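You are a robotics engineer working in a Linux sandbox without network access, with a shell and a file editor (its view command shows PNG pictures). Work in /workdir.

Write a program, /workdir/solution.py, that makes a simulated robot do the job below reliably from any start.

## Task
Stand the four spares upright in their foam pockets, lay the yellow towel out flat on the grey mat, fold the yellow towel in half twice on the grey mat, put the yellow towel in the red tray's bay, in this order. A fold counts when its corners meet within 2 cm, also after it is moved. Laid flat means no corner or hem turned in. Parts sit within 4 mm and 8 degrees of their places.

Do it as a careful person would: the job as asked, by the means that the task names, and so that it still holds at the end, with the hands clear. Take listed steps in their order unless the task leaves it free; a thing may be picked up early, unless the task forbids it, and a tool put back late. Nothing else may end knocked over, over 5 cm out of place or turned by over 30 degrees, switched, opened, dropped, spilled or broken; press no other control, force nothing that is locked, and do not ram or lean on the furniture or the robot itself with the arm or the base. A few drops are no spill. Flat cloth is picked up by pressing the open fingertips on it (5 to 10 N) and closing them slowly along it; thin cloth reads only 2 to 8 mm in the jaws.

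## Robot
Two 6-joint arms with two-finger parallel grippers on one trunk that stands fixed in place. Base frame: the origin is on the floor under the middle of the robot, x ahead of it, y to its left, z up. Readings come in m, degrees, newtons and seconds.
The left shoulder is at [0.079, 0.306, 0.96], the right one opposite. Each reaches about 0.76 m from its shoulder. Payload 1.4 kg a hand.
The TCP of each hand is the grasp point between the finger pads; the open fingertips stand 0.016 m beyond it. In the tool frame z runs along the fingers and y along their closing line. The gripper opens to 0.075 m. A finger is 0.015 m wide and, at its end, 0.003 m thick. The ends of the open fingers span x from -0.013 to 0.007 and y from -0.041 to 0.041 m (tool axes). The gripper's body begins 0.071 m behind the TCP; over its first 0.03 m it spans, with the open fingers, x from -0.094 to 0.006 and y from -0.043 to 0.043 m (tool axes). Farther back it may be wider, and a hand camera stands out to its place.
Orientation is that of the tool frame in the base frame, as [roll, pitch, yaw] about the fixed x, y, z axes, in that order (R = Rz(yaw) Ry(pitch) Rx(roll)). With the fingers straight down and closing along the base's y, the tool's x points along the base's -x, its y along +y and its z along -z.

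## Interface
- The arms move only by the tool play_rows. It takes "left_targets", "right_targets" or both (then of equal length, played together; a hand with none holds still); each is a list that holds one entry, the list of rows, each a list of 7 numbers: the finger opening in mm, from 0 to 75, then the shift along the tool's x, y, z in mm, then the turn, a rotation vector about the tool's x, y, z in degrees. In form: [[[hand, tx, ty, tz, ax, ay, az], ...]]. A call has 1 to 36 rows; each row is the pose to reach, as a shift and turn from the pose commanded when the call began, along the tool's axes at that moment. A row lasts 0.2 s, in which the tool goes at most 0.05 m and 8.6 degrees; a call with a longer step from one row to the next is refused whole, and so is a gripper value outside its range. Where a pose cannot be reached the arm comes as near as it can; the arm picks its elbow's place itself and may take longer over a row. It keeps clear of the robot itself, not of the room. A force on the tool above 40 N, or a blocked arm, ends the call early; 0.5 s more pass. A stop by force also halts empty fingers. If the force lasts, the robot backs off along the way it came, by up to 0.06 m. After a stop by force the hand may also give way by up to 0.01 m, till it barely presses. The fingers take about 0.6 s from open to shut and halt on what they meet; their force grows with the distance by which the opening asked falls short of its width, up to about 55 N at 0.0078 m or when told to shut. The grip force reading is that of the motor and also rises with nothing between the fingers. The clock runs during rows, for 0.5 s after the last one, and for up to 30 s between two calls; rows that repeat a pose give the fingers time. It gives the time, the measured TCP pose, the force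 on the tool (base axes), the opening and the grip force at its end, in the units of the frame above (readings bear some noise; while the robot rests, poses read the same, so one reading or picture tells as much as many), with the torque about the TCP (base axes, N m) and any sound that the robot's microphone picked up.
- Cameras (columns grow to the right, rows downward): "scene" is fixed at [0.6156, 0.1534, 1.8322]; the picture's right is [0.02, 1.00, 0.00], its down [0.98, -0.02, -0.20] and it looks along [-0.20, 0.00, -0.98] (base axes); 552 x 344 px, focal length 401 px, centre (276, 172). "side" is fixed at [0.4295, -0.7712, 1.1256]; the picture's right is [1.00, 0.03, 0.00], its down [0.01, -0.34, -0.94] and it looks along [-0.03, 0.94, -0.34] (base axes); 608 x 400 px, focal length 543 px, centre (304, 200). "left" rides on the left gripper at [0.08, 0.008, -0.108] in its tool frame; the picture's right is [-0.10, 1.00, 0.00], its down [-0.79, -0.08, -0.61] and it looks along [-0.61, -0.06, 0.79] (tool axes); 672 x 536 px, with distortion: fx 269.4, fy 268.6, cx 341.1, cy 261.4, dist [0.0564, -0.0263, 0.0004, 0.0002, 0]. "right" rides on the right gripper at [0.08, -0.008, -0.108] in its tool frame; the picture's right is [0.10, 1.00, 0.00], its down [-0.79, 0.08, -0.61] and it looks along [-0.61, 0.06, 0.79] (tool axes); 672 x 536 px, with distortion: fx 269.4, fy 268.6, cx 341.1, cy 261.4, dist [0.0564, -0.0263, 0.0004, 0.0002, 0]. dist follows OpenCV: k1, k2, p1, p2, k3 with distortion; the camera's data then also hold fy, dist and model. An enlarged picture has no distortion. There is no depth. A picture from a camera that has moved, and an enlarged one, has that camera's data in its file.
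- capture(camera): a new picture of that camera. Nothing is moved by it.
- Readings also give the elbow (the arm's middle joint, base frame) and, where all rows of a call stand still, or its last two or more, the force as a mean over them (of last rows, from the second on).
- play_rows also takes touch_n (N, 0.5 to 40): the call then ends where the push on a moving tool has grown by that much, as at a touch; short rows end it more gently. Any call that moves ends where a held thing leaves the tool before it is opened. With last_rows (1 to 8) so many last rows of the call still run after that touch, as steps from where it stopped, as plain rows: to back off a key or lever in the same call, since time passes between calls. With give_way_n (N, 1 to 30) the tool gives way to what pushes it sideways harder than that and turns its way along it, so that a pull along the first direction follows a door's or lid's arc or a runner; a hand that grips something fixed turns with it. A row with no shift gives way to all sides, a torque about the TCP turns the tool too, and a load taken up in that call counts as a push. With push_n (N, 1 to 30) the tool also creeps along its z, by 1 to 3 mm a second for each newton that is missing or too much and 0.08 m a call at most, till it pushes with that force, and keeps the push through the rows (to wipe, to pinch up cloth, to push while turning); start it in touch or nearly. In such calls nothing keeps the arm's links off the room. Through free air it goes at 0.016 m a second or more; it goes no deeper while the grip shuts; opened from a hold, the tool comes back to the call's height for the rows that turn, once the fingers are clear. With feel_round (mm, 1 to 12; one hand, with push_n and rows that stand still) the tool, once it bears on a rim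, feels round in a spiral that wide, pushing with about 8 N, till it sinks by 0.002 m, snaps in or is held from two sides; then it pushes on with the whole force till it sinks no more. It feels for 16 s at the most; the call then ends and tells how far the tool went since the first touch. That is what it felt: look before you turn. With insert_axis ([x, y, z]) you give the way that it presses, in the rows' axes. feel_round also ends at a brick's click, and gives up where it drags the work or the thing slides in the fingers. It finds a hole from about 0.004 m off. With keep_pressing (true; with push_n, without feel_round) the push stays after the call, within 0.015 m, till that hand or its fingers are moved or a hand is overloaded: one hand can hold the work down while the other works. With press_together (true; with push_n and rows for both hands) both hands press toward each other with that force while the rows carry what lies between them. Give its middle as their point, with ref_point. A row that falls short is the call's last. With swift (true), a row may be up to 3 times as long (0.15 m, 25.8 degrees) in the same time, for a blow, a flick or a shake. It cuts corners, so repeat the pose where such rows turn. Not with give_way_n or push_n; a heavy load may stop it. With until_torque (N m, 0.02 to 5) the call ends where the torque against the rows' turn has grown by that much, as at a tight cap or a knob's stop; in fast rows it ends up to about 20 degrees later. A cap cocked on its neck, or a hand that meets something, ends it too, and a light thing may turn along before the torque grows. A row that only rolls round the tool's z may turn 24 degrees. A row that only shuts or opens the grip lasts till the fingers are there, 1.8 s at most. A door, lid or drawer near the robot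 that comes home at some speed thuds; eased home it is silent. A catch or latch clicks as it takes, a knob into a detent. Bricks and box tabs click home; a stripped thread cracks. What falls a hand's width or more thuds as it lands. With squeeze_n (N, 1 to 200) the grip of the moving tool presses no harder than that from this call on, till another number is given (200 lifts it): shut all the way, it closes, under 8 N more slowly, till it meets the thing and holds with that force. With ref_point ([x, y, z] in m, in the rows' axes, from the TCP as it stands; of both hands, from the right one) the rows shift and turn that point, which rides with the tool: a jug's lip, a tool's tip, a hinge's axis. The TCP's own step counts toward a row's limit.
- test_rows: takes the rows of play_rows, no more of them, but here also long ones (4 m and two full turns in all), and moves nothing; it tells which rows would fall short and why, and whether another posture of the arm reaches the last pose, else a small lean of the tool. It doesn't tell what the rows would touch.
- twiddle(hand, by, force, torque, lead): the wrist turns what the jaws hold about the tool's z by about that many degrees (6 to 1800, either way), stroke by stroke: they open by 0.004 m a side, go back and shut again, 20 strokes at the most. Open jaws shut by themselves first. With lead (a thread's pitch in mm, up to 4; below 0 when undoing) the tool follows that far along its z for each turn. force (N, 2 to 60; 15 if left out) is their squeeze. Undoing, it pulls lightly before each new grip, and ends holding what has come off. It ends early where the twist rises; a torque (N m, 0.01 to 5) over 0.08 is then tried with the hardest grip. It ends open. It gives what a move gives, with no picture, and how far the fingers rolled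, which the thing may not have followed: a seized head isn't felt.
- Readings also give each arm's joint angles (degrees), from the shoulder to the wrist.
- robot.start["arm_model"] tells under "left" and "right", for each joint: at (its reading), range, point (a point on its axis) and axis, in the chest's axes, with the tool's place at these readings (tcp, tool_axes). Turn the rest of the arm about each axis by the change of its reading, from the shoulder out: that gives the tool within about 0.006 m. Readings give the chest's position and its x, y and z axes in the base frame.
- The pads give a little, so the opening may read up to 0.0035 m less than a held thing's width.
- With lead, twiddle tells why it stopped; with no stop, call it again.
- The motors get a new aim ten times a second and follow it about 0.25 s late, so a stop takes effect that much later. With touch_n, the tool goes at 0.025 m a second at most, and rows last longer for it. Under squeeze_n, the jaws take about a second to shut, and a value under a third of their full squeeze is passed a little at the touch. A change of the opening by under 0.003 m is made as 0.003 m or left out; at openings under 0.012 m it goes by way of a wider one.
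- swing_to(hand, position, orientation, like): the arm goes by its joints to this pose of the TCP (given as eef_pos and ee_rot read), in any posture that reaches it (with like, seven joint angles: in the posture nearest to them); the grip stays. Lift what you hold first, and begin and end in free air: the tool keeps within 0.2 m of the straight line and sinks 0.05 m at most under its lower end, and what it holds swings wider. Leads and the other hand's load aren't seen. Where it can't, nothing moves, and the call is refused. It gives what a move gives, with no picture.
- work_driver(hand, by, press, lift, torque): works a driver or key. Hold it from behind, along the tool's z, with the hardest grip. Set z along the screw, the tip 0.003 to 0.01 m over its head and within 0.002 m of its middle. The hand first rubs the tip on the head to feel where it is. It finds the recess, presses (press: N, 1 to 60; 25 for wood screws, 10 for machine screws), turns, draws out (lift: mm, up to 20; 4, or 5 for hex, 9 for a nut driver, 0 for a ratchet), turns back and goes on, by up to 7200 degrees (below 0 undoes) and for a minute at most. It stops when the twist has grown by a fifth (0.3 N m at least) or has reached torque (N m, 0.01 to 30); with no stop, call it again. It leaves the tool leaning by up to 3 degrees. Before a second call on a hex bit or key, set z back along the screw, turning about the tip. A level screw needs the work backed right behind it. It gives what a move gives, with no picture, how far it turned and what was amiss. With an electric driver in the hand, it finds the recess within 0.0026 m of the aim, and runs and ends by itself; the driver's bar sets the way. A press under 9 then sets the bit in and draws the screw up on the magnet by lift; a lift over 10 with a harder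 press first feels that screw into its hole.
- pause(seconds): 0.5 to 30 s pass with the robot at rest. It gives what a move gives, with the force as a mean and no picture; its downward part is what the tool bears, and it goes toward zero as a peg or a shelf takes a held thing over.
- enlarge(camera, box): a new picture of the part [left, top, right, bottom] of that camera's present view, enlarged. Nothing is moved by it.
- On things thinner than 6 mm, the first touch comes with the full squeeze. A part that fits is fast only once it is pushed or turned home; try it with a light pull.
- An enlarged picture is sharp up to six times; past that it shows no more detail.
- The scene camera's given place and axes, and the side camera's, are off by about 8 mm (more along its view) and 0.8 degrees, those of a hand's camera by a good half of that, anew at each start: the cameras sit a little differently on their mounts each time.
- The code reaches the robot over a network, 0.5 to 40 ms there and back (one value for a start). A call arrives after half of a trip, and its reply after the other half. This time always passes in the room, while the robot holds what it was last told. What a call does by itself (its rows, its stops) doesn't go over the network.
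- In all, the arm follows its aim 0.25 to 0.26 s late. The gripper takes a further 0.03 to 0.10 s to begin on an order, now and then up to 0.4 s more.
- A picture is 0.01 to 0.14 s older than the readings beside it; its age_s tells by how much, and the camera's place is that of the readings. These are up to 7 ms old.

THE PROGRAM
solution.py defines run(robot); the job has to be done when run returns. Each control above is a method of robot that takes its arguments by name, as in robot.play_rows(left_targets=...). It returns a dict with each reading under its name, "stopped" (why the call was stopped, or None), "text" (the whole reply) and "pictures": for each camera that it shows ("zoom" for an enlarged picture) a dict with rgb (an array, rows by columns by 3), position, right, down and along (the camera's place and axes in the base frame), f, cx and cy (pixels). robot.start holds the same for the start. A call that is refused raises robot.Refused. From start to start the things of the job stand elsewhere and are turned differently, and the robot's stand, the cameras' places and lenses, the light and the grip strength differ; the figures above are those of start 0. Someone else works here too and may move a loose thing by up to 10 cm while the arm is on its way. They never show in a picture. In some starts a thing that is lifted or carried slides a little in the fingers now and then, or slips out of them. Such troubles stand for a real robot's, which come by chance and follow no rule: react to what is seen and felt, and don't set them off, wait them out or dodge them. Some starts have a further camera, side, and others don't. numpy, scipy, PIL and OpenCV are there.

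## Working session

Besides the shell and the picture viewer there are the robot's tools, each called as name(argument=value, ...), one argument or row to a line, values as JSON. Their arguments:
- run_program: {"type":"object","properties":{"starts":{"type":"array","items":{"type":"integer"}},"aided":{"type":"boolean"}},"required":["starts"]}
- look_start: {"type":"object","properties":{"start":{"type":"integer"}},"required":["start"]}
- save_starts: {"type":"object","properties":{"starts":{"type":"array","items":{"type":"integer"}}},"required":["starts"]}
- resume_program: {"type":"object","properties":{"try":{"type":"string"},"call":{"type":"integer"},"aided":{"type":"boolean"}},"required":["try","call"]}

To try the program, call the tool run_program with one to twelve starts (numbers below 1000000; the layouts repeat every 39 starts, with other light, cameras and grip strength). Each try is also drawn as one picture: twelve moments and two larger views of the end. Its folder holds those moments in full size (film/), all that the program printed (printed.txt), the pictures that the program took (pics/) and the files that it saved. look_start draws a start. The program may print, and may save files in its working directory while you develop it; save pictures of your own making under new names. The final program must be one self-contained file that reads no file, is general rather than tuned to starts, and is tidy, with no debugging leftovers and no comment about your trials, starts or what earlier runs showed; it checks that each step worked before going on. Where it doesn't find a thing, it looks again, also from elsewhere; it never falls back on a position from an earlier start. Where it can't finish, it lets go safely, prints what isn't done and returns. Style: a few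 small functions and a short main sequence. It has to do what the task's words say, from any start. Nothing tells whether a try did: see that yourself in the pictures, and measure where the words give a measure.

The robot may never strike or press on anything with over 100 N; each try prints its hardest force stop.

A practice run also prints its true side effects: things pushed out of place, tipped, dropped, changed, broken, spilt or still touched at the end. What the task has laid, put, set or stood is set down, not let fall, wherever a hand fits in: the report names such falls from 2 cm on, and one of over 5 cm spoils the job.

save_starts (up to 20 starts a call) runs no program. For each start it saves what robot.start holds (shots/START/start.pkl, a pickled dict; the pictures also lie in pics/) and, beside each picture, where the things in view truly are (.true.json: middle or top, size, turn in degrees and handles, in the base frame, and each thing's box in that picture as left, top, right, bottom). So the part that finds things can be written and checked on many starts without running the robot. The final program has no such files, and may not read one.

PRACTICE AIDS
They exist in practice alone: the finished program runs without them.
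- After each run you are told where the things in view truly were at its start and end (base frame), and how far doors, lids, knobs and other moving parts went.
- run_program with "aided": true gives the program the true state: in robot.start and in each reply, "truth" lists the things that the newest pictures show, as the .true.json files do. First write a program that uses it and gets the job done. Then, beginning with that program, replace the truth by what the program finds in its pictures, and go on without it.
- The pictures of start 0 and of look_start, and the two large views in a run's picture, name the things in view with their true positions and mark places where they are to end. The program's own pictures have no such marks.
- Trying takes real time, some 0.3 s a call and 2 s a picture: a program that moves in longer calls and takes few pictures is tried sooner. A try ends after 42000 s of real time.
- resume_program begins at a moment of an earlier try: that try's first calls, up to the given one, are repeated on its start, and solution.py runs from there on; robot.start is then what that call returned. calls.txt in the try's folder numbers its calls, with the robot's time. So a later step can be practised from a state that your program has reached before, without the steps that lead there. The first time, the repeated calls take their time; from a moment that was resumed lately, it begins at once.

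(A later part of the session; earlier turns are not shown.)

```bash
cd /workdir; ls -la . src dev; wc -l src/*.py dev/aid.py dev/head.py; cat dev/head.py
```

```text
.:
total 44
drwxr-xr-x  9 agent agent 4096 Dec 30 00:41 .
drwxr-xr-x 22 root  root  4096 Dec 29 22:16 ..
drwxr-xr-x  6 agent agent 4096 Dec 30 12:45 dev
-rw-r--r--  1 agent agent  699 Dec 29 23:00 mont.py
drwxr-xr-x  2 agent agent 4096 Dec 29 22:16 pics
drwxr-xr-x 89 agent agent 4096 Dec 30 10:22 runs
drwxr-xr-x 28 agent agent 4096 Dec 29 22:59 shots
-rw-r--r--  1 agent agent 1720 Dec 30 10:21 solution.py
drwxr-xr-x  2 agent agent 4096 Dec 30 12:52 src
drwxr-xr-x  3 agent agent 4096 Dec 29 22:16 start0
drwxr-xr-x  2 agent agent 4096 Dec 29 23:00 v

dev:
total 404
drwxr-xr-x 6 agent agent   4096 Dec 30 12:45 .
drwxr-xr-x 9 agent agent   4096 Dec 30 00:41 ..
drwxr-xr-x 2 agent agent   4096 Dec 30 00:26 __pycache__
-rw-r--r-- 1 agent agent   4700 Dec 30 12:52 aid.py
-rw-r--r-- 1 agent agent    822 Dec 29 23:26 an1.py
-rw-r--r-- 1 agent agent   1674 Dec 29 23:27 an2.py
-rw-r--r-- 1 agent agent   1907 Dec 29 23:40 an3.py
-rw-r--r-- 1 agent agent   2839 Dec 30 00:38 an4.py
-rw-r--r-- 1 agent agent    859 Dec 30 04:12 an5.py
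-rw-r--r-- 1 agent agent    914 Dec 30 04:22 crop.py
-rw-r--r-- 1 agent agent    177 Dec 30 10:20 ctx.sh
-rw-r--r-- 1 agent agent   2505 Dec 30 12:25 fake.py
-rw-r--r-- 1 agent agent    313 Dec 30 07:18 fl.sh
-rw-r--r-- 1 agent agent    144 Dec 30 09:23 head.py
-rw-r--r-- 1 agent agent   1502 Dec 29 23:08 kin.py
-rw-r--r-- 1 agent agent    296 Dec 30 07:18 lg.sh
-rw-r--r-- 1 agent agent   1710 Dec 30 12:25 lib.py
-rw-r--r-- 1 agent agent  12715 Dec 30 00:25 mot.py
-rw-r--r-- 1 agent agent   3802 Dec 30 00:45 old_towel.py
-rw-r--r-- 1 agent agent 148252 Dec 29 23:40 poses.pkl
-rw-r--r-- 1 agent agent    994 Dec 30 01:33 show.py
drwxr-xr-x 2 agent agent   4096 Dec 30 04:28 src_012
drwxr-xr-x 2 agent agent   4096 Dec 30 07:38 src_013
drwxr-xr-x 2 agent agent   4096 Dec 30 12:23 src_015
-rw-r--r-- 1 agent agent    621 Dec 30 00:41 t1.py
-rw-r--r-- 1 agent agent    951 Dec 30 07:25 t10.py
-rw-r--r-- 1 agent agent    948 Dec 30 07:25 t11.py
-rw-r--r-- 1 agent agent   3025 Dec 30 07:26 t12.py
-rw-r--r-- 1 agent agent    506 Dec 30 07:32 t13.py
-rw-r--r-- 1 agent agent    548 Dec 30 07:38 t14.py
-rw-r--r-- 1 agent agent   1219 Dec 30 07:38 t15.py
-rw-r--r-- 1 agent agent   2208 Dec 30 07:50 t16.py
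-rw-r--r-- 1 agent agent   2842 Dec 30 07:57 t17.py
-rw-r--r-- 1 agent agent   1341 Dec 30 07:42 t18.py
-rw-r--r-- 1 agent agent    299 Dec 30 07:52 t19.py
-rw-r--r-- 1 agent agent    631 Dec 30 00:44 t2.py
-rw-r--r-- 1 agent agent    959 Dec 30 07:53 t20.py
-rw-r--r-- 1 agent agent   1636 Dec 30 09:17 t21.py
-rw-r--r-- 1 agent agent    717 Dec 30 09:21 t22.py
-rw-r--r-- 1 agent agent    822 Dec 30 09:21 t23.py
-rw-r--r-- 1 agent agent   1036 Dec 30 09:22 t24.py
-rw-r--r-- 1 agent agent    596 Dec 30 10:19 t25.py
-rw-r--r-- 1 agent agent    718 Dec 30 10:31 t26.py
-rw-r--r-- 1 agent agent   2046 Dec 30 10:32 t27.py
-rw-r--r-- 1 agent agent    305 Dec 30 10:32 t28.py
-rw-r--r-- 1 agent agent   1254 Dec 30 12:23 t29.py
-rw-r--r-- 1 agent agent    368 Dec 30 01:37 t3.py
-rw-r--r-- 1 agent agent   1167 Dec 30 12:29 t30.py
-rw-r--r-- 1 agent agent    936 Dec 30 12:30 t31.py
-rw-r--r-- 1 agent agent    673 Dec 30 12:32 t32.py
-rw-r--r-- 1 agent agent   1148 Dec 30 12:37 t33.py
-rw-r--r-- 1 agent agent    603 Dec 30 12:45 t34.py
-rw-r--r-- 1 agent agent   1063 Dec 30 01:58 t4.py
-rw-r--r-- 1 agent agent   2100 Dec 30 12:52 t5.py
-rw-r--r-- 1 agent agent    745 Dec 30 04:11 t6.py
-rw-r--r-- 1 agent agent   1957 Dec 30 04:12 t7.py
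-rw-r--r-- 1 agent agent   1678 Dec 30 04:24 t8.py
-rw-r--r-- 1 agent agent    622 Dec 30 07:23 t9.py
-rw-r--r-- 1 agent agent   1285 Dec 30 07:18 top.py
-rw-r--r-- 1 agent agent   6056 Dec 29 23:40 vis0.py

src:
total 120
drwxr-xr-x 2 agent agent  4096 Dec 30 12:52 .
drwxr-xr-x 9 agent agent  4096 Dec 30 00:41 ..
-rw-r--r-- 1 agent agent  3491 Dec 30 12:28 a_base.py
-rw-r--r-- 1 agent agent 11262 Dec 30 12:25 b_sight.py
-rw-r--r-- 1 agent agent 19662 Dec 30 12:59 c_arm.py
-rw-r--r-- 1 agent agent  3366 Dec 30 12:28 d_room.py
-rw-r--r-- 1 agent agent 10931 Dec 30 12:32 e_spare_sight.py
-rw-r--r-- 1 agent agent  8213 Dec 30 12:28 f_spare_plans.py
-rw-r--r-- 1 agent agent 11467 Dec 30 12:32 g_spare_moves.py
-rw-r--r-- 1 agent agent  4168 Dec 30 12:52 h_outline.py
-rw-r--r-- 1 agent agent  7896 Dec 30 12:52 i_cloth.py
-rw-r--r-- 1 agent agent  8707 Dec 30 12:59 j_towel.py
-rw-r--r-- 1 agent agent  5202 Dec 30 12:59 k_folds.py
  126 src/a_base.py
  220 src/b_sight.py
  345 src/c_arm.py
   65 src/d_room.py
  181 src/e_spare_sight.py
  133 src/f_spare_plans.py
  251 src/g_spare_moves.py
   77 src/h_outline.py
  158 src/i_cloth.py
  173 src/j_towel.py
   88 src/k_folds.py
   54 dev/aid.py
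    2 dev/head.py
 1873 total
import glob, traceback
for _f in sorted(glob.glob('/workdir/src/[a-z]_*.py'))+['/workdir/dev/aid.py']: exec(compile(open(_f).read(),_f,'exec'))
```

```bash
cd /workdir; cat src/a_base.py src/b_sight.py
```

```text
"""Stands four spares in their foam pockets, then spreads, folds and stows the yellow towel."""
import copy
import functools
import itertools

import cv2
import numpy as np
from scipy import ndimage
from scipy.spatial.transform import Rotation
import pickle, time  #dbg
LOG = []  #dbg
def note(*words):  #dbg
    if not LOG: LOG.append(open('log.txt', 'a', buffering=1)); np.set_printoptions(precision=4, suppress=True, linewidth=220)  #dbg
    print(*words, file=LOG[0])  #dbg

HANDS = ("left", "right")
SIDE, OTHER = {"left": 1, "right": -1}, {"left": "right", "right": "left"}
X, Y, Z = np.eye(3)

# Sizes in metres.
TABLE, TABLE_SIZE, TABLE_SHIFT = 0.735, (0.58, 1.2), 0.05
MAT_SIZE = (0.45, 0.70)
TRAY_SIZE, TRAY_RIM = (0.36, 0.23), TABLE + 0.030
BAY_SIZE, BAY_SHIFT, BAY_FLOOR = (0.27, 0.224), 0.042, TABLE + 0.004
FOAM_SIZE, FOAM_SHIFT, FOAM_TOP, POCKET_FLOOR = (0.084, 0.224), -0.135, TABLE + 0.020, TABLE + 0.006
BOARD_SIZE, BOARD_TOP = (0.32, 0.13), TABLE + 0.009
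DECK_SIZE, DECK_TOP, TRAVEL = (0.35, 0.88), 0.865, 0.91
FINGERTIP = 0.016


class Trouble(Exception):
    """A step could not be done."""


# ---------------------------------------------------------------- geometry

def norm(v):
    return float(np.linalg.norm(v))


def first(items):
    return items[0]


def unit(v):
    return np.asarray(v, float) / max(norm(v), 1e-9)


def turn(vector):
    return cv2.Rodrigues(np.asarray(vector, float))[0]


def angle_of(R):
    return Rotation.from_matrix(R).as_rotvec()


def aligned(a, b):
    """The least turn that brings direction a to direction b."""
    return turn(unit(np.cross(a, b)) * np.arctan2(norm(np.cross(a, b)), a @ b))


def heading(yaw):
    return np.array([np.cos(yaw), np.sin(yaw), 0.0])


def bearing(v):
    return float(np.arctan2(v[1], v[0]))


def at_height(p, z):
    return np.array([p[0], p[1], z], float)


def tilt(axis):
    return float(np.arccos(np.clip(axis[2], -1, 1)))


def compose(a, b):
    """Pose b, which is given in the frame of pose a, in the base frame."""
    return a[0] + a[1] @ b[0], a[1] @ b[1]


def inverse(pose):
    return -pose[1].T @ pose[0], pose[1].T


def placed(pose, points):
    return pose[0] + points @ pose[1].T


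def raised(pose, height):
    return pose[0] + height * Z, pose[1]


def shifted(pose, change, pivot):
    """A pose moved by change[:3] and turned about the pivot by change[3:]."""
    Q = turn(change[3:])
    return pivot + change[:3] + Q @ (pose[0] - pivot), Q @ pose[1]


def hand_down(closing, pitch=0.0):
    """The tool with its fingers down and closing along a level line, pitched about that line."""
    y = unit(at_height(closing, 0))
    return turn(-y * pitch) @ np.c_[np.cross(y, -Z), y, -Z]


class Rect:
    """A level rectangle; its first axis points along yaw."""

    def __init__(self, centre, yaw, size):
        self.centre, self.yaw, self.size = np.array(centre, float), yaw, np.array(size, float)
        self.axes = turn(Z * yaw)
        self.pose = self.centre, self.axes

    def point(self, a, b, up=0.0):
        return self.centre + self.axes @ [a, b, up]

    def local(self, points):
        return (np.asarray(points) - self.centre) @ self.axes

    def outside(self, points):
        """How far points lie beyond the outline; negative inside."""
        return (np.abs(self.local(points)[..., :2]) - self.size / 2).max(-1)

    def corners(self):
        return np.array([self.point(*self.size * signs / 2) for signs in ((-1, -1), (1, -1), (1, 1), (-1, 1))])


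# ---------------------------------------------------------------- pictures

GREY, DARK, WHITE, WOOD, RED, PALE, YELLOW, AMBER, GREEN, NAVY, BLUE, UNSEEN = (1 << i for i in range(12))
DULL, ANY = GREY | DARK | WHITE, UNSEEN - 1


class View:
    """A picture with its camera, and a colour class for each pixel."""

    def __init__(self, picture, pose=None):
        self.picture, self.rgb = picture, picture["rgb"].astype(np.float32)
        self.pose = pose or self.stated_pose(picture)
        self.focal = np.array([picture["f"], picture.get("fy", picture["f"])])
        self.middle = np.array([picture["cx"], picture["cy"]]) - 0.5
        self.dist = np.array(picture.get("dist", np.zeros(5)), float)
        self.limit = np.array(self.rgb.shape[1::-1]) - 1

    @staticmethod
    def stated_pose(picture):
        u, _, v = np.linalg.svd(np.c_[picture["right"], picture["down"], picture["along"]])
        return np.array(picture["position"], float), u @ v

    def project(self, points, pose=None):
        eye, R = pose or self.pose
        P = (np.asarray(points, float) - eye) @ R
        flat = np.clip(P[..., :2] / np.maximum(P[..., 2:], 1e-6), -3, 3)
        x, y = flat[..., 0], flat[..., 1]
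        r = np.minimum(x * x + y * y, 2.8)
        k1, k2, p1, p2, _ = self.dist
        g = 1 + k1 * r + k2 * r * r
        bent = [x * g + 2 * p1 * x * y + p2 * (r + 2 * x * x), y * g + p1 * (r + 2 * y * y) + 2 * p2 * x * y]
        return np.stack(bent, -1) * self.focal + self.middle

    def rays(self, pixels):
        K = np.array([[self.focal[0], 0, self.middle[0]], [0, self.focal[1], self.middle[1]], [0, 0, 1]])
        flat = cv2.undistortPoints(np.asarray(pixels, float).reshape(-1, 1, 2), K, self.dist).reshape(-1, 2)
        return np.c_[flat, np.ones(len(flat))] @ self.pose[1].T

    def on_level(self, pixels, z):
        rays = self.rays(pixels)
        return self.pose[0] + rays * ((z - self.pose[0][2]) / rays[:, 2])[:, None]

    def holds(self, pixels, margin=0):
        return ((pixels >= margin) & (pixels <= self.limit - margin)).all(-1)

    def sample(self, image, pixels):
        at = np.asarray(pixels, np.float32)
        grid = at.reshape(-1, at.shape[-2], 2)
        values = cv2.remap(image, grid[..., 0], grid[..., 1], cv2.INTER_LINEAR, borderMode=cv2.BORDER_REPLICATE)
        return values.reshape(at.shape[:-1] + image.shape[2:])

    def classes_at(self, pixels):
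        i = np.clip(np.rint(pixels), 0, self.limit).astype(int)
        return np.where(self.holds(pixels), self.classes[i[..., 1], i[..., 0]], UNSEEN)

    def tones(self):
        light = np.log(cv2.GaussianBlur(self.rgb, (0, 0), 0.8) + 4)
        return np.dstack([light[..., 0] - light[..., 1], light[..., 2] - light[..., 1], light[..., 1]])

    def find_grey(self, centre, size):
        """The tone of the mat, which is sought in a square round the centre."""
        pixels = self.project(level_grid(centre, (size, size), 0.016).reshape(-1, 3))
        seen = self.sample(self.tones(), pixels)[self.holds(pixels)]
        seen = seen[(np.abs(seen[:, 0] + 0.06) < 0.15) & (seen[:, 1] > -0.08) & (seen[:, 1] < 0.4)]
        if len(seen) < 10:
            raise Trouble("the mat is not in view")
        return np.median(seen[seen[:, 2] > np.percentile(seen[:, 2], 90) - 0.45], 0)

    def classify(self, grey):
        """Sorts the pixels by their colour relative to that of the mat."""
        self.grey, self.tone = grey, self.tones() - np.float32(grey)
        red, blue, bright = self.tone.transpose(2, 0, 1)
        rules = {RED: (red > 0.5) & (blue > -0.5) & (bright + red > -1.2), YELLOW: (blue < -0.6) & (red > 0.05),
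                 AMBER: (blue < -0.47) & (red > 0.25), GREEN: (red < -0.45) & (blue < -0.25),
                 BLUE: (blue > 0.3) & (blue + 0.55 * red > 0.21) | (blue > 0.42),
                 NAVY: (blue > 0.18) & (red < -0.13), DARK: bright < -0.8, PALE: (red < -0.06) & (blue < -0.05),
                 WOOD: (blue < -0.19) & (red > 0.04), WHITE: (blue < 0.25 * (bright - 0.3).clip(-0.2)) & (red < 0.14)}
        self.classes = np.select(list(rules.values()), list(rules), GREY).astype(np.int16)
        return self

    def edge_offsets(self, pixels, normals, inner, outer, reach):
        """How far along each normal the picture changes from the inner colours to the outer ones.

        Where these are the same, it has to get brighter."""
        steps = np.arange(-reach - 4, reach + 5)
        probes = pixels[:, None] + steps[None, :, None] * normals[:, None]
        classes, colours = self.classes_at(probes), self.sample(self.rgb, probes)
        before, after = classes & inner[:, None] > 0, classes & outer[:, None] > 0
        slope = np.zeros(classes.shape)
        slope[:, 1:-1] = np.linalg.norm(colours[:, 2:] - colours[:, :-2], axis=2)
        score = slope / (1 + (steps / (0.7 * reach + 1)) ** 2)
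        score[:, 4:-4] *= before[:, 1:-7] & before[:, 2:-6] & after[:, 6:-2] & after[:, 7:-1]
        score[:, 1:-1] *= (inner != outer)[:, None] | (colours[:, 2:, 1] > colours[:, :-2, 1])
        rows, peak = np.arange(len(pixels)), score[:, 4:-4].argmax(1) + 4
        a, b, c = (slope[rows, peak + k] for k in (-1, 0, 1))
        return steps[peak] + np.clip(0.5 * (a - c) / np.minimum(a - 2 * b + c, -1e-3), -1, 1), score[rows, peak] > 3


def level_grid(centre, size, step):
    a, b = (np.arange(-s / 2, s / 2 + 1e-6, step) for s in size)
    return centre + np.stack(np.meshgrid(a, b, [0], indexing="ij"), -1)[:, :, 0]


def outline(rect, inner, outer, eye=None, heights=(TABLE,) * 4, step=0.008):
    """Edge samples of a rectangle: rows of point, step to the next, inner and outer colours.

    With an eye, the sides that face it are taken at these heights."""
    rows, corners = [], rect.corners()
    for a, b, height in zip(corners, np.roll(corners, -1, 0), heights):
        points = np.linspace(a, b, round(norm(b - a) / step + 0.1))[1:-1]
        if eye is not None and (eye - a) @ np.cross(b - a, Z) > 0:
            points[:, 2] = height
        rows.append(np.c_[points, np.tile([*(points[1] - points[0]), inner, outer], (len(points), 1))])
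    return np.vstack(rows)


def tray_edges(tray, eye, step=0.008):
    foam = Rect(at_height(tray.point(FOAM_SHIFT, 0), FOAM_TOP), tray.yaw, FOAM_SIZE)
    return np.vstack([outline(tray, RED, DULL | WOOD, eye, step=step),
                      outline(foam, DULL, RED, eye, (TRAY_RIM, BAY_FLOOR, TRAY_RIM, TRAY_RIM), step)])


def fit_edges(view, model, prior, reaches):
    """Finds the parameters with which model(parameters), a camera pose and edge samples, fits the view.

    Returns them with their covariance and the indices of the samples that agree."""
    x, stiffness = np.zeros(len(prior)), np.linalg.inv(prior)
    for reach in reaches:
        pose, edges = model(x)
        pixels = view.project(edges[:, :3], pose)
        along = view.project(edges[:, :3] + 0.1 * edges[:, 3:6], pose) - pixels
        normals = along[:, ::-1] * [-1, 1] / np.linalg.norm(along, axis=1, keepdims=True).clip(1e-9)
        offsets, found = view.edge_offsets(pixels, normals, *edges[:, 6:].T.astype(int), reach)
        nudged = (model(x + d) for d in np.eye(len(x)) * 1e-6)
        moves = [((view.project(e[:, :3], p) - pixels) * normals).sum(1) / 1e-6 for p, e in nudged]
        misfit, J, step = -offsets[found], np.transpose(moves)[found], np.zeros(len(x))
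        for share in (0.5, 0.35, 0.25, 0.18, 0.18):
            error, scale = misfit + J @ step, max(0.6, reach * share)
            weight = 1 / (2 * scale * (1 + (error / scale) ** 2)) ** 2
            H = J.T @ (J * weight[:, None]) + stiffness
            step -= np.linalg.solve(H, J.T @ (weight * error) + stiffness @ (x + step))
        x = x + step
    return x, np.linalg.inv(H), np.flatnonzero(found)[np.abs(misfit + J @ step) < 0.4 * reach]


def spread(*sigmas):
    return np.diag(np.hstack(sigmas).astype(float) ** 2)


def find_rect(view, size, z, own, around):
    """The rectangle of this size, in front of the robot, that best holds its own colours within the others."""
    step, rim = 0.005, 7
    centre = np.array([0.45, 0.1, z])
    cells = np.rint(np.array(size) / step).astype(int)
    best = -np.inf, None
    for yaw in np.radians(np.arange(-87, 91, 3)):
        grid = centre + level_grid(np.zeros(3), (1.4, 1.4), step) @ turn(Z * yaw).T
        classes = view.classes_at(view.project(grid))
        score = ((classes & own > 0).astype(np.float32) - (classes & around > 0)) * (grid[..., 0] > 0.17)
        inside, ringed = (cv2.boxFilter(score, -1, tuple((cells + k)[::-1].tolist()), normalize=False,
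                                        borderType=cv2.BORDER_CONSTANT) for k in (0, 2 * rim))
        total = inside - (ringed - inside).clip(0) - 0.7 * (ringed - inside).clip(max=0)
        peak = np.unravel_index(total.argmax(), total.shape)
        if total[peak] > best[0]:
            best = total[peak], Rect(grid[peak], yaw, size)
    return best[1]


class Bench:
    """Where the mat, the tray and the board lie, and where the scene camera truly is."""

    def __init__(self, picture):
        view = View(picture)
        view.classify(view.find_grey([0.45, 0.1, TABLE], 0.5))
        self.mat = find_rect(view, MAT_SIZE, TABLE, GREY, WOOD)
        self.grey = view.classify(view.find_grey(self.mat.centre, 0.42)).grey
        self.eye = view.pose
        self.find_loose(view)
        self.refine(view, camera=1.0)

    def follow(self, view):
        """Finds the tray and the board anew if a scene view no longer shows them where they were."""
        strange = [np.mean(view.classes_at(view.project(placed(rect.pose, level_grid(0 * Z, rect.size, 0.01))))
                           & (WOOD | GREY) > 0) for rect in (self.bay, self.board)]
        if strange[0] > 0.1 or strange[1] > 0.15:
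            note("MOVED", strange)  #dbg
            self.find_loose(view)
        self.refine(view, camera=0.01)

    def find_loose(self, view):
        self.tray = find_rect(view, TRAY_SIZE, TRAY_RIM, RED, GREY | WOOD)
        self.board = find_rect(view, BOARD_SIZE, BOARD_TOP, PALE, GREY | WOOD)

    @property
    def foam(self):
        return Rect(at_height(self.tray.point(FOAM_SHIFT, 0), FOAM_TOP), self.tray.yaw, FOAM_SIZE)

    @property
    def bay(self):
        return Rect(at_height(self.tray.point(BAY_SHIFT, 0), BAY_FLOOR), self.tray.yaw, BAY_SIZE)

    def edges(self, eye, rects=None):
        mat, tray, board = rects or (self.mat, self.tray, self.board)
        return np.vstack([outline(mat, DULL, WOOD), outline(board, PALE | WHITE, GREY | DARK | WOOD),
                          tray_edges(tray, eye)])

    def refine(self, view, camera):
        def guess(x):
            rects = [Rect(r.centre + [a, b, 0], r.yaw + c, r.size)
                     for r, (a, b, c) in zip((self.mat, self.tray, self.board), x[6:].reshape(3, 3))]
            return shifted(self.eye, x[:6], self.eye[0]), rects

        def model(x):
            pose, rects = guess(x)
            return pose, self.edges(self.eye[0], rects)

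        prior = spread([0.01 * camera] * 3, [0.014 * camera] * 3, [0.02, 0.02, 0.05] * 3)
        self.eye, (self.mat, self.tray, self.board) = guess(fit_edges(view, model, prior, (12, 8, 5, 3, 3))[0])
```

```bash
cd /workdir; cat src/c_arm.py src/d_room.py
```

```text
# ---------------------------------------------------------------- arms

JOINTS = [0, 1, 3, 4, 5, 6]
BACKLASH = np.radians([0.22, 0.0, 0.0, 0.2, 0.0, 0.47])
SLACK = np.radians([0.3, 1.32, 0.95, 0.8, 0.5, 0.5]) + BACKLASH  # how far a joint trails its command
STIFFNESS = np.array([80.0, 80.0, 80.0, 10.0, 10.0, 10.0])       # N m per radian


class Chain:
    """The kinematics of one arm, up to the middle between its fingertips."""

    def __init__(self, start, hand, error=np.zeros(12)):
        model, chest = start["arm_model"][hand], np.array(start["chest position"])
        points, axes = np.array(model["point"])[JOINTS] + chest, np.array(model["axis"])[JOINTS]
        tool = Rotation.from_matrix(np.transpose(model["tool_axes"])).as_matrix()
        self.home = np.radians(model["at"])[JOINTS] - error[:6]
        self.range = np.radians(model["range"])[JOINTS].T
        self.safe = self.range + np.radians([[1, 1, 20, 1, 1, 1], [-1] * 6])
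        self.easy = self.range + np.radians([[4, 4, 30, 4, 4, 4], [-4] * 6])
        self.tip = shifted((model["tcp"] + chest + FINGERTIP * tool[:, 2], tool), error[6:], points[0])
        self.points = np.array([shifted((p, tool), error[6:], points[0])[0] for p in points])
        self.axes = np.array([turn(error[9:]) @ unit(a) for a in axes])

    def pose(self, q):
        """The fingertip pose at these joint angles, and its Jacobian."""
        R, t, points, axes = np.eye(3), np.zeros(3), [], []
        for point, axis, angle in zip(self.points, self.axes, q - self.home):
            points.append(R @ point + t)
            axes.append(R @ axis)
            R = R @ turn(axis * angle)
            t = points[-1] - R @ point
        p = R @ self.tip[0] + t
        return (p, R @ self.tip[1]), np.c_[np.cross(axes, p - points), axes].T

    def solve(self, goal, q=None, limits=None):
        """Joint angles that reach the goal's position and, as nearly as the arm can, its orientation."""
        low, high = self.easy if limits is None else limits
        q = np.clip(self.guess(goal) if q is None else q, low, high)
        for weights in np.repeat([[1.0, 0.02], [1.0, 0.007]], 3, axis=1):
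            for _ in range(30):
                (p, R), J = self.pose(q)
                error, J = weights * np.r_[goal[0] - p, angle_of(goal[1] @ R.T)], J * weights[:, None]
                for _ in range(4):
                    step = np.linalg.solve(J.T @ J + 0.005 * weights[3] ** 2 * np.eye(6), J.T @ error)
                    blocked = ((q <= low) & (step < -1e-9)) | ((q >= high) & (step > 1e-9))
                    if not blocked.any():
                        break
                    J[:, blocked] = 0
                q = np.clip(q + step * min(1, 0.3 / (np.abs(step).max() + 1e-9)), low, high)
                if np.abs(step).max() < 3e-4:
                    break
        return q

    def guess(self, goal):
        q = np.radians([0.0, 45, 80, 50, 90, 0])
        q[0] = bearing(goal[0] - self.points[0]) * self.axes[0, 2]
        (_, R), J = self.pose(q)
        q[5] = angle_of(goal[1] @ R.T) @ J[3:, 5]
        return q


class Arm:
    """One arm: its readings, what it was last told, and what its camera has shown of its errors."""

    def __init__(self, start, hand):
        self.start, self.hand = start, hand
        self.stated = self.true = Chain(start, hand)
        self.base = self.stated.points[0]
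        # Errors of the six joints, of the base's pose and of the camera's mount.
        self.error = np.zeros(18)
        self.doubt = spread([0.015] + [0.035] * 5, [0.015, 0.015, 0.004], [0.004, 0.004, 0.012],
                            [0.005] * 3, [0.006] * 3)
        self.play, self.strain, self.sag = np.zeros(6), np.zeros(6), np.radians([0, -0.22, -0.25, 0, 0, 0])
        self.read(start)
        self.command, self.aim, self.q_seen = self.reading, self.pose, self.q
        self.opening, self.grey = 0.075, None

    def read(self, reply):
        R = Rotation.from_euler("xyz", reply[self.hand + "_ee_rot"], degrees=True).as_matrix()
        self.reading = reply[self.hand + "_eef_pos"] + FINGERTIP * R[:, 2], R
        self.angles = [float(angle) for angle in reply[self.hand + "_joint angles"]]
        self.q = self.stated.solve(self.reading, np.radians(self.angles)[JOINTS], self.stated.range) - self.play
        self.pose = self.true.pose(self.q)[0]
        self.width, self.squeeze = reply[self.hand + "_grip_width"], reply[self.hand + "_gripper_force"]
        self.force = np.array(reply[self.hand + "_force"])

    def nearest(self, goal):
        """The pose that the arm would take for this goal."""
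        return self.true.pose(self.true.solve(goal))[0]

    def reaches(self, goal, slant=0.02):
        p, R = self.nearest(goal)
        return norm(p - goal[0]) < 0.002 and norm(angle_of(R @ goal[1].T)) < slant

    def commands(self, path, forces):
        """Poses to command so that the soft joints follow the path and press with these forces."""
        lag = self.stated.solve(self.command, self.q, self.stated.range) - self.q - self.strain - self.sag
        lag = np.clip(lag, -1.6 * SLACK, 1.6 * SLACK)
        low, high, poses = np.minimum(-SLACK, lag), np.maximum(SLACK, lag), []
        for before, q, force in zip([self.q] + path, path, forces):
            lag = np.clip(lag + 12 * (q - before), low, high)
            self.strain = self.true.pose(q)[1][:3].T @ force / STIFFNESS
            told = np.clip(q + lag + self.strain + self.sag, *(self.stated.range + [[0.01], [-0.01]]))
            poses.append(self.stated.pose(told)[0])
        self.lag, self.play = lag, BACKLASH * np.clip(lag / SLACK, -1, 1)
        return poses

    def row(self, pose, opening):
        (p0, R0), (p, R) = self.command, pose
        shift = R0.T @ (p - p0 - FINGERTIP * (R - R0)[:, 2])
        return np.r_[opening * 1000, shift * 1000, np.degrees(angle_of(R0.T @ R))].tolist()

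    def camera(self, picture):
        """The camera's believed pose, and how it depends on the errors."""
        (eye, axes), (p, R) = View.stated_pose(picture), self.reading
        mount = R.T @ (eye - p), R.T @ axes
        mount = shifted(mount, self.error[12:], mount[0])
        (p, R), J = self.true.pose(self.q)
        eye = p + R @ mount[0]
        slopes = np.c_[lever(eye - p) @ J, lever(eye - self.base), np.kron(np.eye(2), R)]
        return (eye, R @ mount[1]), slopes

    def finger_offset(self, pictures):
        """How far from their stated place, in tool axes, the pictures show the ends of the open fingers."""
        view, (p, R) = View(pictures[-1]), self.reading
        light = cv2.GaussianBlur(np.float32([picture["rgb"] for picture in pictures]).max((0, 3)), (0, 0), 0.5)
        ends = np.array([p + R @ [0.007, side * (self.width / 2 + 0.0015), 0] for side in (-1, 1)])
        patch, found = np.stack(np.meshgrid(np.arange(-30, 30, 0.25), np.arange(-26, 36, 0.25)), -1), []
        for pixel in view.project(ends):
            values = view.sample(light, pixel + patch)
            blobs = ndimage.label(values < np.percentile(values, [4, 50]).mean())[0]
            rows, columns = np.nonzero(blobs == np.bincount(blobs[-1], blobs[-1] > 0).argmax())
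            found.append(pixel + [patch[0, columns[rows < rows.min() + 6], 0].mean(), patch[rows.min(), 0, 1]])
        a, b = view.rays(found)
        depths = np.linalg.lstsq(np.c_[-a, b], ends[1] - ends[0], rcond=None)[0]
        return R.T @ (view.pose[0] + np.c_[a, b] @ depths / 2 - ends.mean(0))

    def learn_fingers(self, offset):
        slopes = np.c_[np.zeros((3, 12)), -lever(np.array([-0.075, 0, 0.124]))[:3]]
        left_over = spread([0.0006] * 3)
        self.learn(slopes, slopes @ self.doubt @ slopes.T + left_over, offset - slopes @ self.error, left_over)

    def learn(self, slopes, prior, change, left_over):
        """Kalman update from a fit that began with this prior and ended at change with left_over doubt."""
        gain = self.doubt @ slopes.T @ np.linalg.inv(prior)
        self.error = self.error + gain @ change
        self.doubt = self.doubt - gain @ (prior - left_over) @ gain.T
        self.true = Chain(self.start, self.hand, self.error[:12])
        self.pose = self.true.pose(self.q)[0]


def lever(arm):
    """How a small shift and turn about a pivot move a point at this distance from it."""
    return np.block([[np.eye(3), np.cross(np.eye(3), arm).T], [np.zeros((3, 3)), np.eye(3)]])


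def between(a, b, share):
    return a[0] + (b[0] - a[0]) * share, a[1] @ turn(angle_of(a[1].T @ b[1]) * share)


def around(base, a, b, share):
    """A point on the way from a to b, which is straight except where it would pass close to the base."""
    p = a + (b - a) * share
    out, least = at_height(p - base, 0), min(0.22, norm((a - base)[:2]), norm((b - base)[:2]))
    return p + unit(out) * max(0.0, least - norm(out))


def rows_needed(a, b):
    return max(norm(b[0] - a[0]) / 0.046, norm(angle_of(a[1].T @ b[1])) / 0.146)


class Rig:
    """The robot: moves both arms in the frame of the bench, and takes located pictures."""

    def __init__(self, robot):
        self.robot, self.t = robot, 0.0
        self.arm = {hand: Arm(robot.start, hand) for hand in HANDS}
        self.scene = robot.start["pictures"]["scene"]
        self.bench, self.terrain, self.spares = None, None, make_spares()

    def call(self, control, **arguments):
        reply = getattr(self.robot, control)(**arguments)
        if "left_eef_pos" in reply:
            for arm in self.arm.values():
                arm.read(reply)
                if reply.get("stopped"):
                    arm.command, arm.strain = arm.reading, np.zeros(6)
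        self.last = reply  #dbg
        self.t = reply.get("t", self.t)
        if "truth" in reply: self.truth = {**getattr(self, "truth", {}), **{t["name"]: t for t in reply["truth"]}}  #dbg
        return reply

    def play(self, paths, openings=None, forces=None, **options):
        """Follows joint paths of equal length; returns why that was stopped, if it was."""
        count = len(next(iter(paths.values())))
        plans, rows = {}, {hand: [] for hand in paths}
        for hand, path in paths.items():
            arm = self.arm[hand]
            push = np.broadcast_to((forces or {}).get(hand, 0.0), (count, 3))
            plans[hand] = [arm.command] + arm.commands(path, push)
            arm.aim = arm.true.pose(path[-1])[0]
        for i in range(count):
            parts = int(max(rows_needed(*plan[i:i + 2]) for plan in plans.values())) + 1
            for hand, plan in plans.items():
                opening = openings[hand][i] if openings else self.arm[hand].opening
                rows[hand] += [(between(*plan[i:i + 2], (k + 1) / parts), opening) for k in range(parts)]
        while rows[hand]:
            turned = [max(norm(self.arm[h].row(*rows[h][k])[4:]) for h in rows) for k in range(len(rows[hand]))]
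            length = min(36, np.argmax(np.r_[turned, 180] > 165))
            batch, rows = {h: r[:length] for h, r in rows.items()}, {h: r[length:] for h, r in rows.items()}
            targets = {hand + "_targets": [[self.arm[hand].row(*r) for r in batch[hand]]] for hand in batch}
            reply = self.call("play_rows", **targets, **options)
            for hand in batch:
                arm = self.arm[hand]
                arm.command, arm.opening = arm.command if reply["stopped"] else batch[hand][-1][0], batch[hand][-1][1]
                if not reply["stopped"] and any(key.startswith(hand + " hand out of reach") for key in reply):
                    arm.command, arm.strain = arm.stated.pose(arm.q + arm.lag + arm.sag)[0], np.zeros(6)
                    note("SHORT", hand, [v for k, v in reply.items() if "out of reach" in k])  #dbg
            if reply["stopped"]:
                note("STOP", reply["stopped"][:110])  #dbg
                break
        for hand in paths: a = self.arm[hand]; note(f"   t={reply['t']} {hand} p={a.pose[0]} e={np.round((a.pose[0] - a.aim[0]) * 1000, 1)} r={np.degrees(angle_of(a.pose[1] @ a.aim[1].T)).round(1)} tilt={np.degrees(tilt(-a.pose[1][:, 2])):.0f} F={a.force} w={a.width} g={a.squeeze} dq={np.degrees(a.q - paths[hand][-1]).round(1)}")  #dbg
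        return reply["stopped"]

    def move(self, ways, step=0.04, swing=False, opening=None, **options):
        """Takes each hand through its poses: along straight lines, or round its base with swing."""
        ways = {hand: way if isinstance(way, list) else [way] for hand, way in ways.items()}
        paths = {hand: [self.arm[hand].q] for hand in ways}
        legs = list(zip(*ways.values()))
        for goals in legs:
            ends = {}
            for hand, goal in zip(ways, goals):
                chain = self.arm[hand].true
                ends[hand] = [(q, chain.pose(q)[0]) for q in (paths[hand][-1], chain.solve(goal))]
            length = max(max(norm(b[0] - a[0]) / step, np.abs(q1 - q0).max() / 0.14)
                         for (q0, a), (q1, b) in ends.values())
            shares = np.linspace(0, 1, int(length) + 2)[1:]
            if goals is legs[-1] and length * step > 0.012:
                shares = np.r_[shares[:-1], 1 - shares[0] * np.array([0.4, 0.12, 0])]
            for hand, ((q0, a), (q1, b)) in ends.items():
                chain = self.arm[hand].true
                for share in shares:
                    q, p = q0 + (q1 - q0) * share, a[0] + (b[0] - a[0]) * share
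                    if swing:
                        p = around(self.arm[hand].base, a[0], b[0], share)
                    paths[hand].append(chain.solve((p, chain.pose(q)[0][1]), q, chain.safe))
        for hand in ways if opening is not None else ():
            self.arm[hand].opening = opening
        return self.play({hand: path[1:] for hand, path in paths.items()}, **options)

    def travel(self, goals, height=TRAVEL, **options):
        """Goes up to a safe height, across, and down to the goals."""
        ways = {}
        for hand, (p, R) in goals.items():
            here, turned = self.arm[hand].pose
            ways[hand] = [(at_height(here, max(here[2], height)), turned), (at_height(p, max(p[2], height)), R), (p, R)]
        legs = [k for k in range(3) if k == 1 or any(
            norm(way[k][0] - (way[1][0] if k else self.arm[hand].pose[0])) > 0.005 for hand, way in ways.items())]
        return self.move({hand: [way[k] for k in legs] for hand, way in ways.items()}, 0.045, swing=True, **options)

    def settle(self, goals, tolerance=0.0015, tries=2):
        """Repeats the move until the hands have got there."""
        for _ in range(tries):
            off = {hand: goal for hand, goal in goals.items() if norm(self.arm[hand].pose[0] - goal[0]) > tolerance}
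            if not off:
                return
            self.move(off)

    def lift(self, hands, height, **options):
        return self.move({h: (self.arm[h].pose[0] + height * Z, self.arm[h].aim[1]) for h in hands}, **options)

    def grip(self, hands, opening, **options):
        targets = {hand + "_targets": [[[opening * 1000] + [0.0] * 6]] for hand in hands}
        self.call("play_rows", **targets, **options)
        for hand in hands:
            self.arm[hand].opening = opening
        note("   grip", self.t, [(self.arm[h].width, self.arm[h].squeeze) for h in hands], self.last["stopped"])  #dbg

    def park(self, hands=HANDS):
        """Swings the hands aside, out of the scene camera's view of the bench."""
        ways = {}
        for hand in hands:
            out = heading({"left": 1.33, "right": -0.26}[hand])
            goal = at_height(self.arm[hand].base + 0.22 * out, 0.98)
            if norm(self.arm[hand].pose[0] - goal) > 0.02:
                ways[hand] = goal, hand_down(np.cross(Z, out))
        if ways:
            self.travel(ways)

    def look(self, hand):
        """A picture from a hand, located on the bench by its edges; this also corrects the arm's model."""
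        arm = self.arm[hand]
        picture = self.call("capture", camera=hand)["pictures"][hand]
        drift = min(1.0, np.abs(arm.q - arm.q_seen).max() / 0.5)
        arm.doubt, arm.q_seen = arm.doubt + drift * spread([0.004] * 6, [0.001] * 3, [0] * 9), arm.q
        pose, slopes = arm.camera(picture)
        prior = slopes @ arm.doubt @ slopes.T + spread([0.0005] * 3, [0.002] * 3)
        view, edges = View(picture, pose), self.bench.edges(pose[0])
        arm.grey = view.classify(view.find_grey(self.bench.mat.centre, 0.42) if arm.grey is None else arm.grey).grey
        reaches = (48, 32, 20, 12, 6, 3) if np.trace(prior[3:, 3:]) > 0.03 ** 2 else (16, 10, 6, 3)
        change, left_over, agreeing = fit_edges(view, lambda x: (shifted(pose, x, pose[0]), edges), prior, reaches)
        before = arm.pose  #dbg
        if len(agreeing) >= 20:
            arm.learn(slopes, prior, change, left_over)
            view.pose = shifted(pose, change, pose[0])
        note("   look", hand, len(agreeing), "d", ((arm.pose[0] - before[0]) * 1000).round(1), np.degrees(change[3:]).round(1), "sd", (np.sqrt(np.diag(left_over))[:3] * 1000).round(1))  #dbg
        self.keep(picture, view, hand)  #dbg
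        return view

    def get_bearings(self):
        """Finds the bench, and from above it where each hand and its fingertips truly are."""
        self.park()
        self.bench = Bench(self.call("capture", camera="scene")["pictures"]["scene"])
        pictures = {hand: [] for hand in HANDS}
        for ahead, aside, up, twist in ((-0.1, 0.16, 0.2, 0.3), (-0.05, 0.15, 0.13, -0.3), (-0.08, 0.15, 0.11, 0.1)):
            middle = self.bench.mat.centre + [ahead, -0.03, up]
            self.move({h: (middle + SIDE[h] * aside * Y, hand_down(heading(np.pi / 2 - SIDE[h] * twist)))
                       for h in HANDS}, 0.045, swing=True, opening=0.075)
            for hand in HANDS:
                pictures[hand].append(self.look(hand).picture)
        for hand, arm in self.arm.items():
            arm.learn_fingers(arm.finger_offset(pictures[hand]))
            note("FINGERS", hand, (arm.finger_offset(pictures[hand]) * 1000).round(1))  #dbg

    def enlarge(self, camera, view, centre, radius):
        """An enlarged picture of what a camera, located by this view, sees around a point."""
        pixels = view.project(centre + radius * np.r_[view.pose[1].T[:2], -view.pose[1].T[:2]])
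        box = np.clip([pixels.min(0), pixels.max(0)], 0, view.limit + 1).round().astype(int)
        if (box[1] - box[0]).min() < 10:
            raise Trouble("a place is out of the camera's view")
        picture = self.call("enlarge", camera=camera, box=box.ravel().tolist())["pictures"]["zoom"]
        pose = view.pose[0], view.pose[1] @ View.stated_pose(view.picture)[1].T @ View.stated_pose(picture)[1]
        closer = View(picture, pose).classify(self.bench.grey if camera == "scene" else view.grey)
        self.keep(picture, closer, "zoom" if camera == "scene" else "near")  #dbg
        return closer

    def overview(self, centre, radius):
        return self.enlarge("scene", View(self.scene, self.bench.eye), centre, radius)

    def keep(self, picture, view, tag):  #dbg
        self.kept = getattr(self, "kept", 0) + 1  #dbg
        pickle.dump(dict(picture=picture, pose=view.pose, grey=view.grey, spares={s.name: s.pose for s in self.spares}, bench=dict(eye=self.bench.eye, **{n: (r.centre, r.yaw, r.size) for n, r in vars(self.bench).items() if isinstance(r, Rect)}), t=self.t, truth=getattr(self, "truth", None), arms={h: dict(pose=a.pose, reading=a.reading, width=a.width, error=a.error) for h, a in self.arm.items()}), open(f"v{self.kept:03d}_{tag}.pkl", "wb"))  #dbg
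        note("   view", self.kept, tag)  #dbg


# ---------------------------------------------------------------- room for the hands

@functools.cache
def hand_points(opening):
    """Points on the outside of a hand, in tool axes from the middle between its fingertips."""
    points = [[0.087 + a, b, -0.133 + c] for a, b, c in 0.017 * np.r_[np.eye(3), -np.eye(3)]]
    points += [[x, 0, -0.135] for x in (0.02, 0.045)]
    for up in (0.0, 0.008, 0.016, 0.026, 0.04, 0.056, 0.071):
        back, thick = np.interp(up, [0, 0.04, 0.058, 0.071], [0.009, 0.04, 0.06, 0.094]), 0.003 + 0.54 * up
        for x in np.linspace(0.007, -back, 2 + int(back / 0.012)):
            points += [[x, side * (opening / 2 + t), -up] for side in (-1, 1) for t in (0, thick / 2, thick)]
    points += [[x, y, -0.08] for x in (-0.094, -0.044, 0.006) for y in (-0.043, 0, 0.043)]
    points += [[-0.044 + 0.035 * a, 0.035 * b, -up] for a, b, _ in map(heading, range(6)) for up in (0.13, 0.19)]
    return np.array(points)


class Terrain:
    """A map of the heights on the bench."""

    STEP, MIDDLE, SIZE = 0.002, np.array([0.5, 0.1, TABLE]), (1.0, 1.6)

    def __init__(self, bench, spares):
        self.grid = level_grid(self.MIDDLE, self.SIZE, self.STEP)
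        self.table = Rect(bench.mat.point(TABLE_SHIFT, 0), bench.mat.yaw, TABLE_SIZE)
        walled = np.abs(self.table.local(self.grid)[..., 1]) > TABLE_SIZE[1] / 2 + 0.01
        self.tops = np.where(walled, TABLE + 0.17, TABLE).astype(np.float32)
        for rect in (bench.board, bench.tray, bench.foam, bench.bay, Rect(DECK_TOP * Z, 0, DECK_SIZE)):
            self.cover(rect.corners(), rect.centre[2])
        for spare in spares:
            self.cover(placed(bench.foam.pose, section(spare.size + 0.005) + spare.pocket * Y), POCKET_FLOOR)

    def cells(self, points):
        cells = np.rint((np.asarray(points)[..., :2] - self.grid[0, 0, :2]) / self.STEP).astype(np.int32)
        return np.clip(cells, 0, np.subtract(self.tops.shape, 1), dtype=np.int32)

    def cover(self, points, top):
        cv2.fillConvexPoly(self.tops, cv2.convexHull(self.cells(points)[:, ::-1].copy()), float(top))

    def heap_up(self, view, colour, height):
        """Adds the heaps of cloth of this colour that a view shows."""
        mask = (view.classes_at(view.project(self.grid + 0.015 * Z)) & colour > 0).astype(np.uint8)
        mask = cv2.morphologyEx(mask, cv2.MORPH_CLOSE, np.ones((5, 5)))
        depth = cv2.distanceTransform(cv2.morphologyEx(mask, cv2.MORPH_OPEN, np.ones((13, 13))), cv2.DIST_L2, 3)
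        self.tops = np.maximum(self.tops, TABLE + np.minimum(height, np.sqrt(depth * self.STEP * 2.2 * height)))

    def including(self, spares):
        terrain = copy.copy(self)
        terrain.tops = self.tops.copy()
        for points in (placed(spare.pose, spare.hull) for spare in spares if spare.pose):
            terrain.cover(points, points[:, 2].max())
        return terrain

    def at(self, points):
        cells = self.cells(points)
        return self.tops[cells[..., 0], cells[..., 1]]

    def gaps(self, points, margin=0.0):
        """How high points are above the highest ground within a margin."""
        shifts = margin * np.array([X, Y, -X, -Y]) if margin else [0.0]
        return points[..., 2] - np.max([self.at(points + shift) for shift in shifts], 0)

    def hides(self, points):
        return self.gaps(points, 0.006) < -0.004
```

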